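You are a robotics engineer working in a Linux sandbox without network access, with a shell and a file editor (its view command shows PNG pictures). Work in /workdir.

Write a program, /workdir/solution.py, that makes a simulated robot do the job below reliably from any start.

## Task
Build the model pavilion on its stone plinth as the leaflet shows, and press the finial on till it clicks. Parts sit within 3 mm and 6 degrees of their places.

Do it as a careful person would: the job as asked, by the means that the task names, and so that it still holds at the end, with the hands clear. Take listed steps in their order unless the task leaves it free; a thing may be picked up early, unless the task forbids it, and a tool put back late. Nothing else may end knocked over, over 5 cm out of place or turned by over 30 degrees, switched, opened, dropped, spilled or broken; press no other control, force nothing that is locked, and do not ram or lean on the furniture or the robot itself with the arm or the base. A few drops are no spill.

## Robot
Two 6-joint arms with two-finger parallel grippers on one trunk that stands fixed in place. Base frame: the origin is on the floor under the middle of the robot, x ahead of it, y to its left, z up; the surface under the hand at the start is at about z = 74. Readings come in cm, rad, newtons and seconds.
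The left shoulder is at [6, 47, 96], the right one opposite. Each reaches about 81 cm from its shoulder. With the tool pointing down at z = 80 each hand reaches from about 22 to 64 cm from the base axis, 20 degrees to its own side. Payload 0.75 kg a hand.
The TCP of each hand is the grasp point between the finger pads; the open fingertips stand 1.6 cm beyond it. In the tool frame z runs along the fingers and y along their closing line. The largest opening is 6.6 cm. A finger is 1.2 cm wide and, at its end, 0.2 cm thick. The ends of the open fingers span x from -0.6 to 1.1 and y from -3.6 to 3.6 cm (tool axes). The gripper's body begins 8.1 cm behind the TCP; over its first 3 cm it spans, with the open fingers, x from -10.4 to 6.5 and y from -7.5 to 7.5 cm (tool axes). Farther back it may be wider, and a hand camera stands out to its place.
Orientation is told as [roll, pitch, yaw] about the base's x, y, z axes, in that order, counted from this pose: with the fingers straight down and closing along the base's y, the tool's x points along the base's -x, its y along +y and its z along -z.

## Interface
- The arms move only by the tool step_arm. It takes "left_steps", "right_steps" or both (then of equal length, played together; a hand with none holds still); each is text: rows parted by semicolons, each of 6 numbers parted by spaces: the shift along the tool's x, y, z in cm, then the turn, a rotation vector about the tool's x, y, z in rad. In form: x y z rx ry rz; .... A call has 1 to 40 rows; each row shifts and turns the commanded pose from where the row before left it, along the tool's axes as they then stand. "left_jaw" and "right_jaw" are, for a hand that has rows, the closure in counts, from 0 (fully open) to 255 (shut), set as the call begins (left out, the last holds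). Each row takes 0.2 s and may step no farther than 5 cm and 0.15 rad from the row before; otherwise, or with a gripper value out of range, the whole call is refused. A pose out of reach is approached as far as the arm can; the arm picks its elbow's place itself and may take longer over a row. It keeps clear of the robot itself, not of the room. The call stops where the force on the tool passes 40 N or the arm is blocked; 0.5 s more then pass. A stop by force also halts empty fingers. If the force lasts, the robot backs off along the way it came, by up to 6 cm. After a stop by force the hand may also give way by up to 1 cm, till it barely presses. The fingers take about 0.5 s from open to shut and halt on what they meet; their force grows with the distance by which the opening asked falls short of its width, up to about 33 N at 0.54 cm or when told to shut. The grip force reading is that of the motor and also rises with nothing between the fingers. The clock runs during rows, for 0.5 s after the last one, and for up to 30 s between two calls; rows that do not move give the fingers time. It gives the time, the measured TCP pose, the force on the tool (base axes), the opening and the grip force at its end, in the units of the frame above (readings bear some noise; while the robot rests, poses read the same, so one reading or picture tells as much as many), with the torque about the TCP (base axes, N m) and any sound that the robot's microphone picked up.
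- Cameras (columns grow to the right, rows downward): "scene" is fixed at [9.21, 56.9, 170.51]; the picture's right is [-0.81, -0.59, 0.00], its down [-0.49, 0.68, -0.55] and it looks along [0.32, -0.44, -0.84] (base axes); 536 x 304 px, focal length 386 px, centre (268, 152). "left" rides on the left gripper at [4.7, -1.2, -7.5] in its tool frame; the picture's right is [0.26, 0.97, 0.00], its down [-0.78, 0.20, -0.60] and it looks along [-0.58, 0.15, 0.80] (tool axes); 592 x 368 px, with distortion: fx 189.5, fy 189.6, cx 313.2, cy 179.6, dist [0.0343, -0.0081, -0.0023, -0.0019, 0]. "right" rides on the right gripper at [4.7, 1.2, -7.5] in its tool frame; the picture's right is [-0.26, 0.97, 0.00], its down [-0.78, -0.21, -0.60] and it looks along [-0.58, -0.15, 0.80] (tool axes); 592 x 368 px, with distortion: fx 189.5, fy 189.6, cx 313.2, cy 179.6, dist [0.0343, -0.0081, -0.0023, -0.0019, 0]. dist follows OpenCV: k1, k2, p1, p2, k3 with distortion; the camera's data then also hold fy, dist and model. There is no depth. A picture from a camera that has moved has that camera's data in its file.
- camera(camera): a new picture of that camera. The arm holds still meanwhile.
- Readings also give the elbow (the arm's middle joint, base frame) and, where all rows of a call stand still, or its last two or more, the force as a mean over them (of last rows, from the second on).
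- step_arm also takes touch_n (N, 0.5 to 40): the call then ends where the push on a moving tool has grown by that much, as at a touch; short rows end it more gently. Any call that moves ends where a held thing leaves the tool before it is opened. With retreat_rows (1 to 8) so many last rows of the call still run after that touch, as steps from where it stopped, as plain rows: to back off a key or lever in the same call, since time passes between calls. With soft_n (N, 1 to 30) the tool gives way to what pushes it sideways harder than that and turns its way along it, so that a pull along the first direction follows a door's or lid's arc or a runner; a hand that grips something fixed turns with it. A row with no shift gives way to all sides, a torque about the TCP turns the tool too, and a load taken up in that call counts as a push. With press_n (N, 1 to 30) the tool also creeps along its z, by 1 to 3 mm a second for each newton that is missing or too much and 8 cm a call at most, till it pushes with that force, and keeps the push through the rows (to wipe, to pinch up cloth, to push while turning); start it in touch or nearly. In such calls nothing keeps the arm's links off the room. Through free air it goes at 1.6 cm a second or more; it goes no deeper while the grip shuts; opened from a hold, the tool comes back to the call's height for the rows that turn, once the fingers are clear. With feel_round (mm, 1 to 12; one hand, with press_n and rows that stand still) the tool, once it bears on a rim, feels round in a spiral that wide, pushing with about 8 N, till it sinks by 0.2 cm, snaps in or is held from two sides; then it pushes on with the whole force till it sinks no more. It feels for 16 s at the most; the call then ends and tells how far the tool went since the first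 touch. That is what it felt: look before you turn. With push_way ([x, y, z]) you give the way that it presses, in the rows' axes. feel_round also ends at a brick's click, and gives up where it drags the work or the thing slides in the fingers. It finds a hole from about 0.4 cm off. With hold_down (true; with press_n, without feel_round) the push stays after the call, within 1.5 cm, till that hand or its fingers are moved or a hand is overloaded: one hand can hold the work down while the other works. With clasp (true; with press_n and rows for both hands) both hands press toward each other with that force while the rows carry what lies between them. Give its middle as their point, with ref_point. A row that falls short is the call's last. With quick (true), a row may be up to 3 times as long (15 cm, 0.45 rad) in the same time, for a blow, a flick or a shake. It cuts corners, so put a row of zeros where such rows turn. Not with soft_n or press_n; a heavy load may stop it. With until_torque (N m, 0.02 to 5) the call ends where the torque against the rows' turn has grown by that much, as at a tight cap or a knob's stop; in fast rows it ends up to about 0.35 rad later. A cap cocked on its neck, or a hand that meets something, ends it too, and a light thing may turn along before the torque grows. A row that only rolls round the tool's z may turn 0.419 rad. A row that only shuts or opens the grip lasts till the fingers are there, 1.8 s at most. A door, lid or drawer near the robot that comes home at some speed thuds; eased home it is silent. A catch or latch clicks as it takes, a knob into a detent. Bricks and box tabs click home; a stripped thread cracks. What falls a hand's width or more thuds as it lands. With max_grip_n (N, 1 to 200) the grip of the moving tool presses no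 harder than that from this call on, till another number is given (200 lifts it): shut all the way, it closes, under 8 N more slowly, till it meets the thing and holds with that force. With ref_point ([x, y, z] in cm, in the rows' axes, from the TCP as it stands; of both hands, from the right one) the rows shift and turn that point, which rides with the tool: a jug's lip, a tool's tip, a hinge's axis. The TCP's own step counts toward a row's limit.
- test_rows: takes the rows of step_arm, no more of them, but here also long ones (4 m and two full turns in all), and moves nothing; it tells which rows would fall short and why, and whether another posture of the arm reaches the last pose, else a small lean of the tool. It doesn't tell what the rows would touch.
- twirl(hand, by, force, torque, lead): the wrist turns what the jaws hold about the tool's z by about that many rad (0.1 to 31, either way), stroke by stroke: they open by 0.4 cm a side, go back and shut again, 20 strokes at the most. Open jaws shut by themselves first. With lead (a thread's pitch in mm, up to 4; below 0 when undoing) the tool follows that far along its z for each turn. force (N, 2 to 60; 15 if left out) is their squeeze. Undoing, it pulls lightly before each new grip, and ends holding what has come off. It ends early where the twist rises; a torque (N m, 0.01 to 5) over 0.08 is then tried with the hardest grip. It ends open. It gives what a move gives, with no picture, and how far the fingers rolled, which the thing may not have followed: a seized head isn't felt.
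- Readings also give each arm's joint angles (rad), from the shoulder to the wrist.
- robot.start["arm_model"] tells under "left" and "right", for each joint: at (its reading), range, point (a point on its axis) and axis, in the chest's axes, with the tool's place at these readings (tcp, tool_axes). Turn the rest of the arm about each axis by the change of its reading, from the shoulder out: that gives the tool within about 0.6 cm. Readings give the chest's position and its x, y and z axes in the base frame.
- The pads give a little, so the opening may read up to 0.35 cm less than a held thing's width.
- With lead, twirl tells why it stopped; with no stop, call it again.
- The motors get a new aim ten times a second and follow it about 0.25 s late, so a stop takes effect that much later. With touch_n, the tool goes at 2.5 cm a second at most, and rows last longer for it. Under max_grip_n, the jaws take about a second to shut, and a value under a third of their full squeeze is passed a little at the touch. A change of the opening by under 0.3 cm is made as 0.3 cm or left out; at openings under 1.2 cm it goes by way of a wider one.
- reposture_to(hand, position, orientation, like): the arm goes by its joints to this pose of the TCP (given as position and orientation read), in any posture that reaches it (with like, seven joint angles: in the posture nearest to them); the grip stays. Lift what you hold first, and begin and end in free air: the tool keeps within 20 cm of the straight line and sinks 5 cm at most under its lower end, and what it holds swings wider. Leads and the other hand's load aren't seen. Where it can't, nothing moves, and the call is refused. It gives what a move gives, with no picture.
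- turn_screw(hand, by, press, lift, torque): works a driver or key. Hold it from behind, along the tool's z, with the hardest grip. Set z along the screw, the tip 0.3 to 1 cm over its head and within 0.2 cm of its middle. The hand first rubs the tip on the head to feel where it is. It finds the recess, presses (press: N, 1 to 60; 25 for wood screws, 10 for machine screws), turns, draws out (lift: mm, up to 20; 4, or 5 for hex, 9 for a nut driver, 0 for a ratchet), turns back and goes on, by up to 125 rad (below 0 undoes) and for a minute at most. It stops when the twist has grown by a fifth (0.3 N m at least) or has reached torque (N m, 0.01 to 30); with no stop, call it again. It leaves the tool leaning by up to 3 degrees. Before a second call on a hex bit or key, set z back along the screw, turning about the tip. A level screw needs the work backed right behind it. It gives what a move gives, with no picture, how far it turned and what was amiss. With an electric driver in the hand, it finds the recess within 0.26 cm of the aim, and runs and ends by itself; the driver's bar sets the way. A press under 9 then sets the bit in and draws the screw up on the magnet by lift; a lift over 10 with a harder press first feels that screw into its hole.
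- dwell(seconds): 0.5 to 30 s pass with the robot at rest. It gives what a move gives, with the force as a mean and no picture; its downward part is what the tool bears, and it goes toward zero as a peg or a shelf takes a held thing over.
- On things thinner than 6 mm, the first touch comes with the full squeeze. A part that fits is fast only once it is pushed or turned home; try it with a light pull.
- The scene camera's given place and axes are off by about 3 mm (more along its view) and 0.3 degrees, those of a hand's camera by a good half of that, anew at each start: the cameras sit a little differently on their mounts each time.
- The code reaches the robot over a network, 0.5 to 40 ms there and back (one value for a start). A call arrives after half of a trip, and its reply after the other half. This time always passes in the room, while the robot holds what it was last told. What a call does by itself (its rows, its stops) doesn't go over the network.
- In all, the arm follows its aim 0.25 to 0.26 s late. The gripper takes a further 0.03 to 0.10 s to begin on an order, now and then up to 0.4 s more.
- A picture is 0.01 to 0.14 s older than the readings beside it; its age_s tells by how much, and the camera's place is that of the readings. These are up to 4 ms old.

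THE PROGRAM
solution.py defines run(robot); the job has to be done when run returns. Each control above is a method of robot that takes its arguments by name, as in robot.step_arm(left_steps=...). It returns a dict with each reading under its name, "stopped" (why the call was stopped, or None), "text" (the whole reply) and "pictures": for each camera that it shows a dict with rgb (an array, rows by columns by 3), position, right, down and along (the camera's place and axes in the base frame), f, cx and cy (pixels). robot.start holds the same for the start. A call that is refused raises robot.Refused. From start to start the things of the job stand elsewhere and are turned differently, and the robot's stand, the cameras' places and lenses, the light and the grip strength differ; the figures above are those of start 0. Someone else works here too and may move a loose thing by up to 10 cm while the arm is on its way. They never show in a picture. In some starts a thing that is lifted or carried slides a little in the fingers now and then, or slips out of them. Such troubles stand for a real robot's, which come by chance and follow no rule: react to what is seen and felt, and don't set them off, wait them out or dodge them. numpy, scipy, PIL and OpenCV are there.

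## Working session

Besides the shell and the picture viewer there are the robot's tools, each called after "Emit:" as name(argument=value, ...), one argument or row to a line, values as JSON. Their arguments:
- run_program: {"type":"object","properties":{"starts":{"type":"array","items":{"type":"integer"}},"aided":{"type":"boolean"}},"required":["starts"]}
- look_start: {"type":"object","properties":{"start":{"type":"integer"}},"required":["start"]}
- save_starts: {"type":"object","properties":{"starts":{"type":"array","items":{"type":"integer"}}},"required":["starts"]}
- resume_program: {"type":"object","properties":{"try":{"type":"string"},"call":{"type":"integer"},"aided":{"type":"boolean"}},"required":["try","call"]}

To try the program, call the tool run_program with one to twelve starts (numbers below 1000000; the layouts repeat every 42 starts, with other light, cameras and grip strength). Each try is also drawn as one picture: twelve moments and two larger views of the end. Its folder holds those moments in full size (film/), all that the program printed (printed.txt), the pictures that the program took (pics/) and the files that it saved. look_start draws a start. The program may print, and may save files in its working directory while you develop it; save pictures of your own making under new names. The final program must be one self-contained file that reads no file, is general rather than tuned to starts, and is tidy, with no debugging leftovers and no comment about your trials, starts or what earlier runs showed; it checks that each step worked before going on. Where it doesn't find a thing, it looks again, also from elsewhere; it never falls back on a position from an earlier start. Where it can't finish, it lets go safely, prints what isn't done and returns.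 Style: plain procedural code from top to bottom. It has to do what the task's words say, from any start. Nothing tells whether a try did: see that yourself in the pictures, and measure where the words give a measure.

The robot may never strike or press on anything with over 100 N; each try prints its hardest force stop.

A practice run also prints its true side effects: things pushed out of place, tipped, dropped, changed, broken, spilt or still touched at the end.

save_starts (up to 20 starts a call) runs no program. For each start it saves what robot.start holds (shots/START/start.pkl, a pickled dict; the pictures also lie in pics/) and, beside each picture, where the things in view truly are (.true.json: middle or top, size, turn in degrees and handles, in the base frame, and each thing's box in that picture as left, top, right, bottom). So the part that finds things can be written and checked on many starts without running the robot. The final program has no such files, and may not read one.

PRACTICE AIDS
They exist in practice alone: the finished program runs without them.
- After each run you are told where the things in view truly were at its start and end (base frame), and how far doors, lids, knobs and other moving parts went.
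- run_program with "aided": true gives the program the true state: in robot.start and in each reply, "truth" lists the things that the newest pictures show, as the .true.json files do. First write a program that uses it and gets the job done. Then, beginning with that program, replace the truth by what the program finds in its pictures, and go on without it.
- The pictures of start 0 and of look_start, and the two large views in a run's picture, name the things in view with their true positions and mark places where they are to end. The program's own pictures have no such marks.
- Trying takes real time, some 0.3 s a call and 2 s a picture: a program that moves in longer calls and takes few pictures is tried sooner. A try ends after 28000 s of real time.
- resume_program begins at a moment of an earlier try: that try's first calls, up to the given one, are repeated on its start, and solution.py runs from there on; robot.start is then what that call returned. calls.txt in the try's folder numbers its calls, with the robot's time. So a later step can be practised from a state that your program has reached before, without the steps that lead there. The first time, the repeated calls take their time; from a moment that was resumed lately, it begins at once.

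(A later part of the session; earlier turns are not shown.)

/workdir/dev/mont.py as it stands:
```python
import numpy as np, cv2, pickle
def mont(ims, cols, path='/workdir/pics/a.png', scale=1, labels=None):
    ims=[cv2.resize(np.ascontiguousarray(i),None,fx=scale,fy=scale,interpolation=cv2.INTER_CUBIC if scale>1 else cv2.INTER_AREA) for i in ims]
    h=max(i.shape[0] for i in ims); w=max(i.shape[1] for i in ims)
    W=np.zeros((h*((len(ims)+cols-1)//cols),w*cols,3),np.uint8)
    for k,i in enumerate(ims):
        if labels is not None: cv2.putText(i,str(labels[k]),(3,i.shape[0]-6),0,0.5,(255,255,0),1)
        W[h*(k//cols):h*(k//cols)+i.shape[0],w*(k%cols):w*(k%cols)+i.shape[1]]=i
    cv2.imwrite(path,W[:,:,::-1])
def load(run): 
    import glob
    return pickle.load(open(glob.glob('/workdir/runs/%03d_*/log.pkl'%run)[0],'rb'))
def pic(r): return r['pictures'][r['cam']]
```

View /workdir/pics/a.png

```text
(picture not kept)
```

```bash
cd /workdir; cat src/40_vision.py
```

```text
# ---------------------------------------------------------------- pictures

def project(view, points):
    """Pixel places of points, and whether they lie in the picture."""
    local = (points - view['pose'][:3, 3]) @ view['pose'][:3, :3]
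    depth = np.maximum(local[..., 2], 0.2)
    x, y = local[..., 0] / depth, local[..., 1] / depth
    k1, k2, p1, p2 = view['distortion'][:4]
    spread = np.minimum(x * x + y * y, 4.0)
    gain = 1 + k1 * spread + k2 * spread ** 2
    near_x, near_y = np.clip(x, -2, 2), np.clip(y, -2, 2)
    bent = np.stack([x * gain + 2 * p1 * near_x * near_y + p2 * (spread + 2 * near_x ** 2),
                     y * gain + 2 * p2 * near_x * near_y + p1 * (spread + 2 * near_y ** 2)], -1)
    pixels = bent * view['focal'] + view['centre']
    return pixels, (local[..., 2] > 1) & ((pixels > 2) & (pixels < view['size'] - 3)).all(-1)


def sample(image, pixels):
    """The image, from 0 to 1, at a two-dimensional array of pixel places."""
    values = cv2.remap(image, pixels.astype(np.float32), None, cv2.INTER_LINEAR, borderMode=cv2.BORDER_REPLICATE)
    return values / np.float32(np.iinfo(image.dtype).max)


def lens(picture):
    return {'focal': np.array([picture['f'], picture.get('fy', picture['f'])]),
            'centre': np.array([picture['cx'], picture['cy']]) - 0.5,
            'distortion': np.array(picture.get('dist', np.zeros(5))),
            'size': np.array(picture['rgb'].shape[1::-1])}


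def silhouette(view, things):
    """The pixels that these things cover, and a little more."""
    mask = np.zeros(view['size'][::-1], np.uint8)
    for thing in things:
        for body in thing['shape']['solids']:
            points = carry(thing['pose'], body['points'])
            if ((points - view['pose'][:3, 3]) @ view['pose'][:3, 2]).max() > 1:
                cv2.fillConvexPoly(mask, cv2.convexHull(project(view, points)[0].round().astype(np.int32)), 255)
    return cv2.dilate(mask, np.ones((7, 7), np.uint8))


def colours_in(picture):
    """A picture in linear light, with a map for each colour of how much each pixel has it."""
    light = (picture['rgb'].astype(np.float32) / 255) ** 2.2
    red, green, blue = np.moveaxis(np.log(cv2.GaussianBlur(light, (0, 0), 0.6) + 0.002), -1, 0)
    warm, golden = red - green, green - blue
    wood = (warm > 0.45) & (warm < 1.1) & (np.abs(golden - warm) < 0.3)
    level, cast = np.median([green[wood], (golden - warm)[wood]], 1) if wood.sum() > 2000 else (np.log(0.1), 0)
    bright = green - level
    maps = [ramp(warm - 0.5 * golden, 0.65, 1.15),
            ramp(-warm, 0.1, 0.6) * ramp(golden, -0.15, 0.1),
            ramp(golden - 0.5 * warm, 0.7, 1.15) * ramp(warm, -0.15, 0.05),
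            ramp(-warm, -0.5, -0.3) * ramp(warm, -0.45, -0.25) * ramp(-golden, -1.0, -0.75) * ramp(bright, -0.3, 0.5),
            ramp(warm, 0.2, 0.35) * ramp(-warm, -1.2, -0.9) * ramp(warm - golden, -0.8, -0.5) * ramp(bright, 0.1, 0.7),
            ramp(golden - warm - cast, 0.15, 0.85) * ramp(warm, -0.15, 0.0)]
    return {'light': np.uint16(light * 65535), 'maps': np.uint8(np.array(maps) * 255)}


def in_sight(view, points):
    """Pixel places of points, and whether they lie in the picture and clear of the hand's own fingers."""
    pixels, shown = project(view, points)
    column, row = np.moveaxis(np.clip(pixels, 0, view['size'] - 1).astype(int), -1, 0)
    return pixels, shown & (view['blind'][row, column] == 0)


def first_hits(eye, points, things):
    """For rays from eye to points: how far along they first meet a thing (1 at the point), and its colour."""
    reach, colour = np.full(len(points), np.inf), np.full(len(points), -1)
    ways = unit(points - eye)
    for thing in things:
        middle = middle_of(thing) - eye
        near = np.flatnonzero(middle @ middle - np.maximum(ways @ middle, 0) ** 2 < thing['shape']['radius'] ** 2)
        if len(near) == 0:
            continue
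        start = (eye - thing['pose'][:3, 3]) @ thing['pose'][:3, :3]
        rays = (points[near] - eye) @ thing['pose'][:3, :3]
        for body in thing['shape']['solids']:
            slope = rays @ body['faces'][:, :3].T + 1e-12
            crossing = -(body['faces'][:, :3] @ start + body['faces'][:, 3]) / slope
            enter = np.where(slope < 0, crossing, 0).max(1)
            hit = (enter < np.where(slope > 0, crossing, np.inf).min(1)) & (enter < reach[near])
            reach[near[hit]] = enter[hit]
            colour[near[hit]] = COLOURS.index(body['colour'])
    return reach, colour


def outline(view, thing, scene):
    """The samples of a thing's edges that this view should show, with their outward normals in the picture."""
    edges, pose, eye = thing['shape']['edges'], thing['pose'], view['pose'][:3, 3]
    points = carry(pose, edges[:, :3])
    along, face_a, face_b = (edges[:, k:k + 3] @ pose[:3, :3].T for k in (3, 6, 9))
    sort, colour = edges[:, 12].astype(int), edges[:, 13].astype(int)
    toward, distance = unit(eye - points), length(eye - points)
    front_a, front_b = dot(toward, face_a), dot(toward, face_b)
    border = (sort != RIM) & (front_a * front_b < 0)
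    glossy = (sort == CREASE) & (np.maximum(front_a, front_b) < 0.3)
    pixels, shown = in_sight(view, points)
    shown &= border | ((sort == RIM) & (front_a > 0.25)) | ((sort == CREASE) & (np.minimum(front_a, front_b) > 0.2))
    keep = np.flatnonzero(shown)
    zoom = np.maximum(7 / distance[keep], 1)
    scale = zoom * distance[keep] / view['focal'][0]
    outward = np.where((sort == RIM)[:, None], face_b, face_a + face_b)[keep]
    across = unit(np.cross(along[keep], toward[keep]))
    step = across * np.where(dot(across, outward) < 0, -scale, scale)[:, None]
    reach, met = first_hits(eye, np.vstack([points[keep] + k * step for k in (-1, 0.3, 2.5)]), scene + view['blockers'])
    gap = (reach - 1).reshape(3, -1) * distance[keep]
    own, _, beyond = met.reshape(3, -1)
    free = (gap.min(0) > -0.5 - 8 * scale) & (gap[1] > -0.05 - 1.5 * scale) & (own == colour[keep])
    run = unit(project(view, points[keep] + 0.01 * along[keep])[0] - pixels[keep])
    normals = np.c_[run[:, 1], -run[:, 0]]
    normals *= np.sign(dot(project(view, points[keep] + step)[0] - pixels[keep], normals))[:, None]
    found = {'points': points[keep], 'pixels': pixels[keep], 'normals': normals, 'zoom': zoom, 'colour': colour[keep],
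             'rim': sort[keep] == RIM, 'border': border[keep] & (beyond != colour[keep]),
             'faint': border[keep] & (beyond == colour[keep]) & (gap[2] > 0.3),
             'rough': (edges[keep, 14] + 0.1 * glossy[keep]) / scale, 'index': keep}
    return {name: values[free] for name, values in found.items()}


def match_edges(view, edges, span):
    """Looks up to span pixels to both sides of each edge sample; gives the offsets and which are sound."""
    count = len(edges['pixels'])
    if count == 0 or span == 0:
        return np.zeros(count), edges['border'] | edges['rim'] | edges['faint']
    steps = np.arange(-span - 4, span + 4.01, 0.5)
    places = edges['pixels'][:, None] + edges['normals'][:, None] * np.outer(edges['zoom'], steps)[..., None]
    sideways = (edges['normals'][:, ::-1] * [0.8, -0.8])[:, None]
    light = sum(sample(view['light'], places + k * sideways) for k in (-1, 0, 1)) / 3
    member = np.stack([sample(colour_map, places) for colour_map in view['maps']])[edges['colour'], np.arange(count)]
    shade = np.log(light.sum(2) + 0.01)
    member, shade = cv2.blur(member, (3, 1)), cv2.blur(shade, (3, 1))
    inner, outer = np.roll(member, 3, 1), np.roll(member, -3, 1)
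    darker = np.roll(shade, 3, 1) - np.roll(shade, -3, 1)
    crease = 2 * np.minimum(np.abs(darker), 0.45) * np.minimum(inner, outer) * (edges['faint'][:, None] | (span <= 3))
    score = np.where(edges['border'][:, None], inner - outer,
                     np.where(edges['rim'][:, None], np.tanh(1.5 * darker) * (0.5 + inner / 2), crease))
    score = score * (np.abs(steps) <= span + 0.5) * (sample(view['blind'], places) < 0.5)
    best = (score - 0.2 * np.abs(steps) / span).argmax(1)
    rows = np.arange(count)
    contrast = light[rows, np.maximum(best - 4, 0)] - light[rows, np.minimum(best + 4, len(steps) - 1)]
    slope = ((np.roll(light, 1, 1) - np.roll(light, -1, 1)) * contrast[:, None]).sum(2)
    shiny = edges['border'] & (edges['colour'] == COLOURS.index('gold'))
    slope[shiny] = -np.gradient(member, axis=1)[shiny]
    slope = cv2.GaussianBlur(slope, (5, 1), 1.0)
    peak = np.where(np.abs(np.arange(len(steps)) - best[:, None]) <= 3, slope, -np.inf).argmax(1)
    peak = np.clip(peak, 1, len(steps) - 2)
    before, top, after = slope[rows, peak - 1], slope[rows, peak], slope[rows, peak + 1]
    offsets = steps[peak] + 0.25 * np.clip((before - after) / np.minimum(before - 2 * top + after, -1e-12), -2, 2)
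    return offsets, (score[rows, best] > 0.3) & (top >= np.maximum(before, after))


def leverage(view, edges, origin):
    """By how many pixels each edge sample moves outward with a step of its thing about origin, and of the view."""
    points = edges['points']
    moved = project(view, points + 0.001 * np.eye(3)[:, None])[0] - edges['pixels']
    pull = (dot(moved, edges['normals']) / edges['zoom']).T / 0.001
    return np.c_[pull, np.cross(points - origin, pull), -pull, np.cross(view['pose'][:3, 3] - points, pull)]


def evidence(edges, rows, weight):
    """The normal matrix of these rows, less what a common shift or swelling of the edges would explain."""
    common = np.c_[0.1 * edges['normals'], 0.3 * edges['border'], 0.3 * edges['rim']]
    shared = (common.T * weight) @ rows
    return (rows.T * weight) @ rows - shared.T @ np.linalg.solve((common.T * weight) @ common + np.eye(4), shared)


def slack_at(slack, offset):
    """The same slack, told for a point that lies at offset."""
    return np.r_[slack[:3] + np.cross(slack[3:].T, offset).T, slack[3:]]


def freedom(thing, groups, point):
    """How the step of a thing about point follows from the steps of all groups, in units of their slack."""
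    return np.hstack([slack_at(slack, point - members[0]['pose'][:3, 3]) if among(thing, members) else 0 * slack
                      for members, slack in groups])


def members_of(groups):
    return list({id(thing): thing for members, _ in groups for thing in members}.values())


def fit(views, groups, scene, spans, view_slack, start=0.0):
    """Moves rigid groups of things, and the views, till the things' edges lie on those in the pictures.

    A group is (things, slack): slack is a 6 x 6 matrix whose columns are the steps by which the group
    may be off, about the origin of its first thing. view_slack tells the same of each camera as six figures.
    The search begins at the steps in start. Gives the steps taken, in units of their slack, and their
    information matrix; a span of 0 only foretells it.
    """
    things = members_of(groups)
    groups = groups + [([view], np.diag(row)) for view, row in zip(views, np.broadcast_to(view_slack, (len(views), 6)))]
    first = [mover['pose'] for mover in things + views]
    freedoms = [freedom(mover, groups, pose[:3, 3]) for mover, pose in zip(things + views, first)]

    def move(steps):
        for mover, pose, free in zip(things + views, first, freedoms):
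            mover['pose'] = nudged(pose, free @ steps)
        return steps

    total = move(np.zeros(6 * len(groups)) + start)
    for span in spans:
        blocks = []
        for (v, view), (t, thing) in itertools.product(enumerate(views, len(things)), enumerate(things)):
            edges = outline(view, thing, scene)
            offsets, sound = match_edges(view, edges, span)
            if sound.any():
                free = np.r_[freedoms[t], freedoms[v]]
                index = np.flatnonzero(free.any(0))
                blocks.append((edges, np.c_[leverage(view, edges, thing['pose'][:3, 3]) @ free[:, index], offsets],
                               sound / ((0.15 + 0.15 * (span or 2)) ** 2 + edges['rough'] ** 2), np.r_[index, -1]))
        step = np.zeros(len(total))
        for softness in (6, 3, 2, 1.5, 1.5) if span else (1,):
            normal = np.zeros((len(total) + 1,) * 2)
            for edges, rows, weight, index in blocks:
                miss = rows @ np.r_[step, -1][index]
                normal[np.ix_(index, index)] += evidence(edges, rows, weight / (1 + weight * (miss / softness) ** 2) ** 2)
            step = np.linalg.solve(normal[:-1, :-1] + np.eye(len(total)), normal[:-1, -1] - total)
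        total = move(total + step)
    return total.reshape(-1, 6), normal[:-1, :-1]


def tally(views, things, scene):
    """How many samples of these things' borders and rims the views show where they should be, and of how many."""
    good = count = 0
    for view, thing in itertools.product(views, things):
        edges = outline(view, thing, scene)
        offsets, sound = match_edges(view, edges, 3)
        telling = (edges['border'] + edges['rim'] + 0.3 * edges['faint']) / (1 + 5 * (edges['colour'] == COLOURS.index('tan')))
        good += telling @ (sound & (np.abs(offsets) < 1 + edges['rough']))
        count += telling.sum()
    return good, count


def agreement(views, thing, scene, least=12):
    """The share of a thing's outline, of least samples or more, that the views show where it should be."""
    good, count = tally(views, [thing], scene)
    return good / max(count, least)
```

```bash
cd /workdir; cat src/60_search.py
```

```text
# ---------------------------------------------------------------- finding things

CELL = 0.5
WORKTOP = np.array([[14, -72, TABLE_Z + 0.25], [92, 68, TABLE_Z + 8]])
ERROR_SPREAD = np.repeat([0.03, 0.03, 0.17, 0.003, 0.5, 0.01], 3)
VIEW_SLACK = np.repeat([0.08, 0.003], 3)
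ON_TABLE = np.diag([1, 1, 0, 0, 0, 0.15])
TUMBLED = np.diag([0.7, 0.7, 0.7, 0.2, 0.2, 0.2])
YAWS = spin(Z, np.radians(np.arange(0, 360, 7.5)))
SHOWS_TOO = {'red': ('railing', 'column', 'lantern', 'large roof', 'small roof'),
             'green': ('beam', 'large roof', 'small roof'), 'yellow': ('large roof', 'small roof', 'finial'),
             'stone': ('plinth', 'table', 'lantern'), 'gold': ('beam', 'large roof', 'small roof')}


def colour_volume(views, bounds, masked=(), known=()):
    """For a grid of points: how much of each colour the views show there, beside masked things and before known ones."""
    axes = [np.arange(low, high, CELL) for low, high in bounds.T]
    total = np.zeros((len(views[0]['maps']), *map(len, axes)), np.float32)
    weights = np.full_like(total[0], 0.8 if known else 0.1)
    for view in views:
        view = dict(view, blind=view['blind'] | silhouette(view, masked))
        shadowed = dict(view, blind=silhouette(view, known))
        for level, z in enumerate(axes[2]):
            sheet = np.stack(np.meshgrid(*axes[:2], z, indexing='ij'), -1)[:, :, 0]
            pixels, shown = in_sight(view, sheet)
            if known:
                doubtful = shown & ~in_sight(shadowed, sheet)[1]
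                shown[doubtful] = first_hits(view['pose'][:3, 3], sheet[doubtful], known)[0] > 1
            weight = shown * 1500 / ((sheet - view['pose'][:3, 3]) ** 2 + 100).sum(-1)
            total[..., level] += np.stack([sample(colour_map, pixels) for colour_map in view['maps']]) * weight
            weights[..., level] += weight
    return {'values': total / weights, 'low': bounds[0]}


def stands_clear(kind, pose, known, overlap):
    """Whether no more of a thing than the share overlap lies within known things."""
    room = gaps(carry(pose, np.vstack([SHAPES[kind]['middle'], SHAPES[kind]['probes']])), known)
    return room[0] > 0.7 - overlap and (room < 0).mean() < overlap


def main_colour(kind):
    return [body['colour'] for body in SHAPES[kind]['solids'] if body['colour'] != 'tan'][-1]


def depth_in(kind, points):
    """How far points lie within the part of a kind that has its main colour."""
    return -np.min([body_gaps(body, points) for body in SHAPES[kind]['solids'] if body['colour'] == main_colour(kind)], 0)


def colour_marks(kind, rest):
    """The points that should and should not have a kind's main colour when it lies on the table in this pose."""
    corners = carry(rest, SHAPES[kind]['points'])
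    cloud = np.random.default_rng(0).uniform(corners.min(0), np.minimum(corners.max(0), TABLE_Z + 7), (2000, 3))
    within = cloud[depth_in(kind, carry(inverse(rest), cloud)) > 0.1][:80]
    if kind == 'leaflet':
        return carry(inverse(rest), within), np.array([[x, 2 if abs(x) > 22 else -3, 0.3] for x in np.arange(-27, 28, 1.5)])
    footprint = ConvexHull((corners[:, None, :2] + circle(1.1, 8)).reshape(-1, 2))
    border = footprint.points[np.r_[footprint.vertices, footprint.vertices[0]]]
    way = np.r_[0, np.cumsum(length(np.diff(border, axis=0)))]
    beside = np.stack([np.interp(np.linspace(0, way[-1], 36), way, axis) for axis in border.T], 1)
    return carry(inverse(rest), within), carry(inverse(rest), at_height(beside, within[:, 2].mean()))


def likeliest(volume, kind, seeds, trials):
    """Poses, the best first, that match the colours: each trial, a pose with its marks, is tried at each seed cell."""
    values = volume['values'][COLOURS.index(main_colour(kind))]
    strides = np.array(values.strides) // values.itemsize

    def colour_at(pose, points):
        offsets = (carry(pose, points) / CELL).round().astype(int) @ strides
        return values.take((seeds @ strides)[:, None] + offsets, mode='clip').mean(1)

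    scores = np.array([colour_at(pose, within) - 0.8 * colour_at(pose, beside) for pose, within, beside in trials])
    which, score = scores.argmax(0), scores.max(0)
    while score.max(initial=0) > 0.1:
        best = score.argmax()
        yield shift(volume['low'] + seeds[best] * CELL) @ trials[which[best]][0]
        score[length(seeds - seeds[best]) * CELL < (0.8 if seeds[:, 2].any() else 2)] = 0


def proposals(volume, kind, turns, known, count):
    """The poses on the table, clear of known things, in which a kind best matches the colours."""
    side = int(SHAPES[kind]['radius']) + 1
    from_above = volume['values'][COLOURS.index(main_colour(kind)), :, :, :8].max(2)
    seeds = np.argwhere(cv2.blur(from_above, (side, side))[..., None] > 0.08)
    trials = []
    for rest in rests(kind, turns):
        marks = colour_marks(kind, rest)
        trials += [(shift(-volume['low'] * Z) @ yaw @ rest, *marks) for yaw in YAWS if kind != 'leaflet' or yaw[0, 1] > 0.7]
    poses = likeliest(volume, kind, seeds[(seeds % (3 if kind == 'leaflet' else 1) == 0).all(1)], trials)
    return list(itertools.islice((pose for pose in poses if stands_clear(kind, pose, known, 0.1)), count))


def tumbled_proposals(volume, kind, known, count):
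    """The poses, at any height and turned any way, in which a kind best matches the colours."""
    middle, radius = SHAPES[kind]['middle'], SHAPES[kind]['radius']
    cloud = middle + np.random.default_rng(0).uniform(-1, 1, (40000, 3)) * (radius + 1)
    depth = depth_in(kind, cloud)
    marks = cloud[depth > 0.1][:70], cloud[np.abs(depth + 0.8) < 0.2][:70]
    blurred = uniform_filter(volume['values'][COLOURS.index(main_colour(kind))] ** 2, 3 + 2 * int(radius / 3))
    seeds = np.transpose(np.unravel_index(blurred.argsort(None)[-500:], blurred.shape))
    turns = random_turns(5000, np.random.default_rng(0)) @ shift(-middle)
    poses = likeliest(volume, kind, seeds, [(turn, *marks) for turn in turns])
    return list(itertools.islice((pose for pose in poses if stands_clear(kind, pose, known + [ROOM], 0.55)), count))


def shaded_proposals(views, plinth, count):
    """The poses on the plinth in which the outline of the model's table, of the same stone, best follows changes of shade."""
    upright, lying, overturned = rests('table', RESTING['table'])
    poses = shift(plinth['pose'][:3, 3] + (2.4 - TABLE_Z) * Z) @ [upright, overturned, *YAWS[::2] @ lying]
    offsets = at_height(np.mgrid[-8:8:0.35, -8:8:0.35].reshape(2, -1).T, 0) @ plinth['pose'][:3, :3].T
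    scores = np.zeros((len(poses), len(offsets)))
    for view in nearest_views(views, plinth, 6):
        shade = cv2.GaussianBlur(np.log(view['light'].sum(2, np.float32) + 650), (0, 0), 1.2)
        slopes = np.uint8(255 * ramp(np.dstack(np.gradient(shade)[::-1]), -0.3, 0.3))
        for pose, score in zip(poses, scores):
            edges = outline(view, table := make_thing('table', pose), [table])
            if len(edges['points']):
                pixels, shown = in_sight(view, edges['points'] + offsets[:, None])
                slope = sample(slopes, pixels) - 0.5
                across, whole = dot(slope, edges['normals']) ** 2, dot(slope, slope)
                score += (shown * (2 * across - whole) / (whole + 0.003)).mean(1)
    return [shift(offsets[scores[k].argmax()]) @ poses[k] for k in np.argsort(-scores.max(1))[:count]]


def nearest_views(views, thing, count=4):
    def worth(view):
        shown = in_sight(view, carry(thing['pose'], thing['shape']['probes']))[1].mean()
        return shown / length(middle_of(thing) - view['pose'][:3, 3])
    return [dict(view) for view in sorted(views, key=worth, reverse=True)[:count]]


def look_alikes(kind, pose):
    """The poses in which a kind looks nearly as it does in this one, and lies as low."""
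    poses = pose @ LOOK_ALIKES.get(kind, [UPRIGHT])
    lowest = carry(poses, SHAPES[kind]['points'])[..., 2].min(1)
    return shift(np.outer(lowest[0] - lowest, Z)) @ poses


def blocked_view(views, thing, known):
    """How much of a thing's colour the views show where its openings should be."""
    kind, pose = thing['kind'], thing['pose']
    points, sides = carry(pose, OPENINGS[kind][:, 0]), OPENINGS[kind][:, 1] @ pose[:3, :3].T
    total, weights = 0.5e-6, 1e-6
    for view in views:
        eye = view['pose'][:3, 3]
        pixels, shown = in_sight(view, points)
        shown &= first_hits(eye, points, known + view['blockers'])[0] > 1
        shown &= np.isinf(first_hits(eye, points - 0.2 * pose[:3, 2], [thing] * (kind == 'beam'))[0])
        weight = shown * (np.maximum(dot(eye - points, sides), 0) / length(eye - points) ** 2) ** 2
        total += sample(view['maps'][COLOURS.index(main_colour(kind))], pixels[None])[0] @ weight
        weights += weight.sum()
    return total / weights


def fitted(views, kind, pose, known, slack):
    """A thing fitted from this pose, the share of it that agrees with the views, and its merit among look-alikes."""
    thing = make_thing(kind, pose)
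    near = nearest_views(views, thing)
    fit(near, [([thing], slack)], known + [thing], (24, 24, 16, 11) * ('roof' in kind) + (7, 5, 3, 2), VIEW_SLACK)
    good, count = tally(near, [thing], known + [thing])
    share, merit = good / max(count, 12), 2 * good - count
    if kind in OPENINGS:
        likely = 0.09 * pose[2, 2] + (0.1 if slack is TUMBLED else 0.25) * pose[2, 2] ** 2
        merit = 0.5 * share + likely - blocked_view(views, thing, known)
    return thing, share, merit


def best_match(views, kind, poses, known, astray):
    """Fits a kind from each of these poses; gives the thing that agrees best with the views, and how well.

    A thing that has gone astray may lie any way up, and on other things.
    """
    best = None, 0.0
    for pose in poses:
        if astray:
            pose = fitted(views, kind, pose, known, TUMBLED)[0]['pose']
        alikes = look_alikes(kind, pose) if astray or kind in ('plinth', 'beam', 'finial') else [pose]
        thing, share, _ = max((fitted(views, kind, alike, known, TUMBLED if astray else ON_TABLE) for alike in alikes),
                              key=lambda trial: trial[2])
        if share > best[1] and stands_clear(kind, thing['pose'], known + [ROOM] * astray, 0.55 if astray else 0.1):
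            best = thing, share
        if best[1] > (0.75 if astray else 0.6):
            break
    return best


def calibrate(world, views, things, slack, view_slack):
    """Fits the errors of both arms, so that their readings tell where the views were truly taken."""
    _, information = fit(views, [([thing], slack) for thing in things], world['things'], (4, 3, 2), view_slack)
    count = 6 * len(things)
    scale = np.tile(view_slack, len(views))
    prior = np.r_[np.ones(count), np.full(len(scale), 1e-3)]
    doubt = inverse(information + np.diag(prior))
    view_doubt = 4 * doubt[count:, count:] * np.outer(scale, scale) + np.diag(np.tile(VIEW_SLACK / 4, len(views)) ** 2)
    weight = np.linalg.cholesky(inverse(view_doubt)).T

    def view_steps(scaled):
        errors = dict(zip(HANDS, scaled.reshape(2, -1) * ERROR_SPREAD))
        return np.concatenate([difference(camera_pose(view['hand'], errors[view['hand']], view['joints']), view['pose'])
                               for view in views])

    start = np.concatenate([world['arms'][hand]['errors'] / ERROR_SPREAD for hand in HANDS])
    best = least_squares(lambda scaled: np.r_[scaled, weight @ view_steps(scaled)], start, method='lm', ftol=1e-4).x
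    for hand, scaled in zip(HANDS, best.reshape(2, -1)):
        world['arms'][hand]['errors'] = scaled * ERROR_SPREAD
    steps = view_steps(best)
    for view, step in zip(views, steps.reshape(-1, 6)):
        view['pose'] = nudged(view['pose'], step)
    following = doubt[:count, count:] @ np.linalg.solve(doubt[count:, count:], steps / scale)
    for thing, step in zip(things, following.reshape(-1, 6)):
        thing['pose'] = nudged(thing['pose'], slack @ step)


def plinth_in(view, guess):
    """The plinth as one view shows it, whatever is amiss with the view's pose, and how well it agrees."""
    best = None, 0.0
    if in_sight(view, carry(guess, SHAPES['plinth']['probes']))[1].mean() < 0.5:
        return best
    for pose in proposals(colour_volume([view], around(guess[:3, 3], 22, 2.6)), 'plinth', [UPRIGHT], [], 3) + [guess]:
        plinth = make_thing('plinth', max(pose @ LOOK_ALIKES['plinth'], key=lambda each: each[:3, 0] @ guess[:3, 0]))
        fit([view], [([plinth], np.diag([2, 2, 2, 0.06, 0.06, 0.15]))], [plinth], (16, 12, 9, 6, 4, 3, 2), np.zeros(6))
        share = agreement([view], plinth, [plinth], least=200)
        if share > best[1]:
            best = plinth, share
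        if share > 0.8:
            break
    return best


def around(place, reach, height):
    """The bounds of the space over the table near a place."""
    return np.c_[np.clip([place[:2] - reach, place[:2] + reach], *WORKTOP[:, :2]), WORKTOP[0, 2] + [0, height]]


def overview(world, offset):
    """Views from high up over the whole table."""
    views = []
    for hand, arm in world['arms'].items():
        if arm['held']:
            continue
        for heading, reach, tilt, twist in ((-0.1, 38, 0, -1.4), (0.4, 43, 0, -0.9), (0.8, 48, 0.05, -0.8),
                                            (0.55, 50, 0.1, 0.4), (0.75, 36, -0.1, 0.8)):
            joints = backward(spin(Z, -SIDE[hand] * (heading + offset)) @ shift([reach, 0, 9])
                              @ spin(Y, np.pi - tilt) @ spin(Z, -SIDE[hand] * twist))
            if travel(world, arm, joints, WIDE_OPEN):
                views.append(look(world, arm))
    return views


def views_around(world, arm, target, count, near, far):
    """Views of a place from postures that differ as much as may be."""
    postures = vantages(world, arm, target, near, far, [ROOM] + world['things'])
    chosen = [arm['joints']]
    for _ in range(min(count, len(postures))):
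        apart = length((postures[:, None] - chosen) * [4, 2, 1.5, 1, 1, 0.6]).min(1)
        chosen.append(postures[apart.argmax()])
    return [look(world, arm) for joints in sorted(chosen[1:], key=lambda joints: joints[5])
            if travel(world, arm, joints, WIDE_OPEN)]


def calibrate_on_plinth(world, views):
    """Finds the plinth and calibrates both arms on views of it, which are added to views."""
    volume = colour_volume(views, WORKTOP)
    world['things'] = [make_thing('unseen', np.eye(4))]
    world['things'] += [make_thing('leaflet', pose) for pose in proposals(volume, 'leaflet', [UPRIGHT], [], 1)]
    for pose in proposals(volume, 'plinth', [UPRIGHT], [], 4):
        plinth, share = max((plinth_in(view, guess) for view in nearest_views(views, make_thing('plinth', pose), 2)
                             for guess in pose @ LOOK_ALIKES['plinth']), key=lambda sighting: sighting[1])
        if share > 0.7:
            break
    else:
        return None
    plinth['pose'] = shift([*plinth['pose'][:2, 3], TABLE_Z]) @ spin(Z, yaw_of(plinth['pose']))
    for hand in HANDS[::-1]:
        park(world, world['arms'][OTHER[hand]])
        views += views_around(world, world['arms'][hand], middle_of(plinth), 5, 22, 34)
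    sound = []
    for view in views:
        seen, share = plinth_in(view, plinth['pose'])
        if share > 0.72:
            view['pose'] = plinth['pose'] @ inverse(seen['pose']) @ view['pose']
            sound.append(view)
    if min(sum(view['hand'] == hand for view in sound) for hand in HANDS) < 4:
        return None
    world['things'] = [plinth]
    for _ in range(2):
        calibrate(world, sound, [plinth], 2 * ON_TABLE, 10 * VIEW_SLACK)
    for view in views:
        view['pose'] = camera_pose(view['hand'], world['arms'][view['hand']]['errors'], view['joints'])
    return plinth if min(agreement([view], plinth, [plinth]) for view in sound) > 0.5 else None


def survey(world, offset):
    """Calibrates the arms and finds the things on the table; tells whether the calibration is sound."""
    for arm in world['arms'].values():
        arm['errors'] = np.zeros(len(ERROR_SPREAD))
    views = overview(world, offset)
    plinth = world['plinth'] = calibrate_on_plinth(world, views)
    if plinth is None:
        return False
    plinth.update(site='plinth', place=UPRIGHT, seen=UPRIGHT)
    volume = colour_volume(views, WORKTOP)
    things, world['lost'] = world['things'], []
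    for kind in ('leaflet', 'rackful', 'large roof', 'small roof', 'lantern', 'table', *['beam'] * 4, 'finial'):
        if kind == 'finial':
            volume = colour_volume(views, WORKTOP, things)
        poses = proposals(volume, kind, RESTING[kind][:2 if kind == 'finial' else 1], things, 4)
        thing, share = best_match(views, kind, poses, things, False)
        if share < (0.01 if kind == 'leaflet' else 0.3):
            if kind in ('leaflet', 'rackful'):
                return False
            world['lost'].append(make_thing(kind, poses[0] if poses else plinth['pose']))
        elif kind == 'rackful':
            things += [dict(make_thing(name, thing['pose'] @ place), site='rack', place=place)
                       for name, place in [('rack', UPRIGHT)] + IN_RACK]
        else:
            things.append(thing)
    calibrate(world, views, [thing for thing in things if thing['kind'] not in ('leaflet', 'rack')],
              0.3 * ON_TABLE, 3 * VIEW_SLACK)
    world['front'] = min(carry(thing['pose'], thing['shape']['points'])[:, 0].min() for thing in things)
    return True


def find_in(views, lost, known, reach):
    """The thing within reach of where a lost one was last that is most like it, and how well it agrees."""
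    kind, last = lost['kind'], middle_of(lost)
    masked = [thing for thing in known if thing['kind'] in ('leaflet', *SHOWS_TOO[main_colour(kind)])]
    volume = colour_volume(views, around(last, reach, max(10, last[2] - TABLE_Z + 3) if reach < 20 else 8), masked, known)
    poses = [lost['pose']] + proposals(volume, kind, RESTING[kind], known, 3)
    if kind == 'table':
        poses += [pose for base in known if base['kind'] == 'plinth' for pose in shaded_proposals(views, base, 4)]
    if kind == 'plinth':
        return best_match(views, kind, poses, known, False)
    return best_match(views, kind, poses + tumbled_proposals(volume, kind, known, 6), known, True)


def close_views(world, place, near, far):
    """Views of a place by each hand that is free."""
    return [view for arm in world['arms'].values() if not arm['held']
            for view in views_around(world, arm, place, 3, near, far)]


def seek(world, lost):
    """Looks for a lost thing, first near where it was last and then all over the table; tells whether it is found."""
    known = world['things']
    views = close_views(world, (middle_of(lost) + TABLE_Z * Z) * [1, 1, 0.5], 22, 32)
    thing, share = find_in(views, lost, known, 18) if views else (None, 0)
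    if share < 0.5:
        views += overview(world, world['random'].uniform(-0.1, 0.15))
        thing, share = find_in(views, lost, known, 200)
    if thing:
        world['things'] = known + [thing]
        views += close_views(world, middle_of(thing), 14, 21)
        thing, share = find_in(nearest_views(views, thing, 8), thing, known, 12)
    world['things'] = known
    if share < 0.42:
        return False
    lost.update(pose=thing['pose'], confirmed=length(middle_of(thing) - middle_of(lost)) < 0.7)
    world['lost'], world['things'] = without(world['lost'], lost), known + [lost]
    return True
```

```bash
cd /workdir/dev; cat lab.py; cat n.py; cat x1.py
```

```text
import os; os.environ["OPENBLAS_NUM_THREADS"]=os.environ["OMP_NUM_THREADS"]="1"
import sys,glob,pickle,time,os
sys.path.insert(0,'/workdir/dev')
from mont import *
for f in sorted(glob.glob('/workdir/src/[0-9]*.py')): exec(compile(open(f).read(),f,'exec'))
np.set_printoptions(linewidth=200,suppress=True,precision=3)
def read_joints(r,h):
    T=shift(np.array(r[h+'_position'])-SHOULDER[h]); T[:3,:3]=Rotation.from_euler('xyz',r[h+'_orientation']).as_matrix()@np.diag([-1.,1,-1])
    return backward(T)
X14=pickle.load(open('/workdir/dev/X14.pkl','rb'))
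def oldview(r):
    h=r['cam']; p=pic(r); arm={'hand':h,'errors':X14[h],'joints':read_joints(r['read'],h),'lens':lens(p),'drift':np.eye(4)}
    v=make_view(p,tool_pose(arm)@camera_mount(h,X14[h]),finger_mask(arm,r['read'][h+'_width'])); v['rgb']=p['rgb']; v['arm']=arm; v['blockers']=[]
    return v
def overlay(v,things,scene=None,size=(440,330),match=True,zoom=None,at=None):
    scene=scene or things
    rgb=(255*(v['light']/65535)**(1/2.2)).astype(np.uint8)
    P,ok=project(v,carry(things[0]['pose'],things[0]['shape']['points']) if at is None else at)
    P=np.clip(P,0,v['size']); lo,hi=P.min(0)-8,P.max(0)+8; c=(lo+hi)/2; k=zoom or min(7,(np.array(size)/(hi-lo)).min())
    o=np.array(size)/2-k*c
    im=cv2.warpAffine(rgb,np.c_[k*np.eye(2),o],size,flags=cv2.INTER_CUBIC)
    for t in things:
        e=outline(v,t,scene); off,s=match_edges(v,e,3)
        for p,b,r,d,g in zip(e['pixels'],e['border'],e['rim'],off,s):
            col=((0,255,255) if b or r else (60,60,255)) if g and abs(d)<1 else ((255,0,255) if b or r else (160,160,160))
            cv2.circle(im,tuple((16*(k*p+o)).astype(int)),16,col,-1,cv2.LINE_AA,4)
    return im
def ray(v,uv):
    K=np.array([[v['focal'][0],0,v['centre'][0]],[0,v['focal'][1],v['centre'][1]],[0,0,1]])
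    n=cv2.undistortPoints(np.array(uv,float).reshape(-1,1,2),K,v['distortion']).ravel()
    return unit(v['pose'][:3,:3]@np.r_[n,1])
def tri(obs):
    A=0;b=0
    for v,uv in obs:
        d=ray(v,uv); M=np.eye(3)-np.outer(d,d); A=A+M; b=b+M@v['pose'][:3,3]
    return np.linalg.solve(A,b)
def fit_shape(views,build,par,poses,extra=(),slack=(.3,.3,.02,.002,.002,.05),its=6,sd=0.3,vs=(.04,.04,.04,.002,.002,.002)):
    """joint fit of shape parameters, poses and views"""
    names=list(par); x=np.array([par[n] for n in names],float); x0=x.copy()
    things=[{'shape':build(**par),'pose':p} for p in poses]; scene=things+list(extra)
    fit(views,[([t],np.diag(slack)) for t in things],scene,(10,6,4),vs)
    n=len(x); N=n+6*len(things)+6*len(views); tot=np.zeros(N)
    from scipy.spatial import cKDTree
    for it in range(its):
        span=[6,4,3,3,2,2,2,2,2,2][it]; sh=build(**dict(zip(names,x)))
        for t in things: t['shape']=sh
        D=[]
        key=lambda E:np.c_[E[:,:3],E[:,6:9]+E[:,9:12]]
        for k in range(n):
            E2=build(**dict(zip(names,x+1e-3*np.eye(n)[k])))['edges']; d,i=cKDTree(key(E2)).query(key(sh['edges']))
            D.append(np.where((d<0.02)[:,None],(E2[i,:3]-sh['edges'][:,:3])/1e-3,0))
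        D=np.array(D); Js=[];ms=[]
        for vi,v in enumerate(views):
            for ti,t in enumerate(things):
                e=outline(v,t,scene); off,s=match_edges(v,e,span); P=e['points'][s]
                pull=np.stack([((project(v,P+0.001*a)[0]-e['pixels'][s])*e['normals'][s]).sum(1)/0.001 for a in np.eye(3)],1)
                J=np.zeros((len(P),N)); J[:,:n]=np.einsum('kij,ij->ik',D[:,e['index'][s]]@t['pose'][:3,:3].T,pull)*sd
                J[:,n+6*ti:n+6*ti+6]=np.c_[pull,np.cross(P-t['pose'][:3,3],pull)]*slack
                o=n+6*len(things)+6*vi; J[:,o:o+6]=-np.c_[pull,np.cross(P-v['pose'][:3,3],pull)]*vs
                Js.append(J);ms.append(off[s])
        sp=.15+.15*span; J=np.vstack(Js)/sp; m=np.concatenate(ms)/sp; st=np.zeros(N)
        for soft in (6,3,2,2):
            w=1/(1+((m-J@st)/soft)**2); H=(J.T*w)@J+np.eye(N); st=np.linalg.solve(H,(J.T*w)@m-tot)
        tot+=st; x=x+st[:n]*sd
        for ti,t in enumerate(things): t['pose']=nudged(t['pose'],st[n+6*ti:n+6*ti+6]*slack)
        for vi,v in enumerate(views): o=n+6*len(things)+6*vi; v['pose']=nudged(v['pose'],st[o:o+6]*vs)
    er=np.sqrt(np.diag(np.linalg.inv(H)))[:n]*sd
    print(', '.join('%s=%.3f(%.3f)'%a for a in zip(names,x,er)),'med px %.2f'%(np.median(abs(m-J@st))*sp),'agree',[round(float(agreement(views,t,scene)),2) for t in things],things[0]['pose'][:3,3])
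    return things
def place_at(x,y,z,yaw): return shift([x,y,z])@spin(Z,np.radians(yaw))

def dress(o,seen=None):
    seen=set() if seen is None else seen
    if id(o) in seen: return o
    if isinstance(o,dict):
        seen.add(id(o))
        for v in list(o.values()): dress(v,seen)
        if 'kind' in o and 'pose' in o: o['shape']=SHAPES[o['kind']]
    elif isinstance(o,(list,tuple)):
        for v in o: dress(v,seen)
    return o
def log(run,start='*'):
    return __import__('lg').load(run,start)
def rgb_of(e): return cv2.imdecode(e['reply']['pictures'][e['kw']['camera']]['rgb'],1)
def view_of(e,world=None):
    w=dress(e['world']); h=e['kw']['camera']; p=dict(e['reply']['pictures'][h],rgb=rgb_of(e))
    if world:
        for k in HANDS: w['arms'][k]['errors']=world['arms'][k]['errors']
    class R:
        def camera(s,camera): return {'pictures':{h:p}}
    v=look(dict(w,robot=R()),w['arms'][h]); v['rgb']=p['rgb']; v['n']=e['n']; return v
def shots(L): return [e for e in L if e['op']=='camera']
def notes(L,a=0,b=1e9):
    for e in L:
        if e['op']=='note' and a<=e['n']<=b: print(e['n'],e['text'])
def note(*a): print(*a)
def resurvey(L,G):
    """runs survey again on logged pictures"""
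    S=shots(L); w=dress(pickle.loads(pickle.dumps(S[0]['world']))); w['things']=[]
    S=[e for e in S if len(e['world']['things'])<3][:20]
    V=[view_of(e,w) for e in S]; first=[v for v,e in zip(V,S) if not e['world']['things']]
    keep={k:G[k] for k in ('overview','views_around','park')}
    G['overview']=lambda *a:list(first); G['park']=lambda *a:None
    G['views_around']=lambda w,arm,*a:[v for v in V[len(first):] if v['hand']==arm['hand']]
    ok=survey(w,0); G.update(keep)
    return ok,w,V
G=globals()
def eul(T): return Rotation.from_matrix(T[:3,:3]).as_euler('xyz',True)
def surveyed(st):
    w,V=dress(pickle.load(open('/workdir/dev/sv%d.pkl'%st,'rb')))
    for v in V:
        n=colours_in(v)
        v.update(light=n['light'],maps=n['maps'],blind=v['blind'])
    return w,V
SV=[14,3,11,31,38,35,22]
def layout(st): 
    w=dress(pickle.load(open('/workdir/dev/layouts.pkl','rb'))[st])
    for a in w['arms'].values(): a['joints']=DRAWN_IN.copy()
    w['plinth']['seen']=UPRIGHT; w['front']=min(carry(t['pose'],t['shape']['points'])[:,0].min() for t in w['things'])
    return w
if os.path.exists('/workdir/pics/a.png'): os.remove('/workdir/pics/a.png')

MM=np.array([10,10,10,1000,1000,1000])
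def upgrade(w):
    rack=[t for t in w['things'] if t['kind']=='rack']
    for t in w['things']:
        if 'site' in t: continue
        if 'place' in t: t['site']='plinth'
        elif t['kind']=='rack': t.update(site='rack',place=UPRIGHT)
        elif rack and not among(t,[a['held'] for a in w['arms'].values()]):
            for k,p in IN_RACK:
                if k==t['kind'] and length((rack[0]['pose']@p-t['pose'])[:3,3])<1: t.update(site='rack',place=p)
    return w
def replayed(L,n,count=2):
    """the world before the measurement whose first picture is call n, with a robot that gives its pictures"""
    S=[e for e in shots(L) if e['n']>=n][:count]; w=fixed_places(upgrade(dress(pickle.loads(pickle.dumps(S[-1]["world"])))))
    P={e['kw']['camera']:dict(e['reply']['pictures'][e['kw']['camera']],rgb=rgb_of(e)) for e in S}
    class R:
        def camera(s,camera): return {'pictures':P}
    w['robot']=R(); return w,[w['arms'][e['kw']['camera']] for e in S]
def fixed_places(w):
    for t in w['things']:
        if t.get('site')=='plinth' and t['kind'] in ('large roof','lantern','small roof'):
            t['place']=t['place'].copy(); t['place'][2,3]={'large roof':11.9,'lantern':16.3,'small roof':19.4}[t['kind']]
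    return w
def spied(f,*a):
    V=[]; _l=G['look']
    def look(w,a):
        v=_l(w,a); V.append(v); return v
    G['look']=look
    try: r=f(*a)
    finally: G['look']=_l
    return r,V
def truths(e,word): return [t for t in e['reply'].get('truth',[]) if word in str(t.get('name') or t.get('thing'))]
import sys,pickle,glob,re
run,st=sys.argv[1:3]; a=int(sys.argv[3]) if len(sys.argv)>3 else 0; b=int(sys.argv[4]) if len(sys.argv)>4 else 10**9; pat=sys.argv[5] if len(sys.argv)>5 else '.'
L=__import__('lg').load(run,st)
N=L[-1]['n']; a=a if a>=0 else N+a
for e in L:
    if a<=e['n']<=b:
        t=e['text'] if e['op']=='note' else 'STOP %s %s'%(e['reply'].get('stopped'),re.findall(r'.*(?:approached|sound|heard).*',e['reply']['text'])) if 'reply' in e and (e['reply'].get('stopped') or re.search('approached|sound|heard',e['reply']['text'])) else 'REFUSED '+e['op'] if 'kw' in e and 'reply' not in e else ''
        if t and (re.search(pat,t) or t[:4] in('STOP','REFU')): print(e['n'],re.sub(r'(\.\d\d)\d+',r'\1',re.sub(' +',' ',t)))
for _n in 'bear_on shove lay_in approach check pull_plinth effort look_over reopen survey travel glide measure close_on let_go watch lower line_up insert seek find_in plan_for rake lose set_aside'.split(): _trace(_n)
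for _n in 'fill pick_up hand_over put_down seat nudge'.split(): _trace(_n,True)
```

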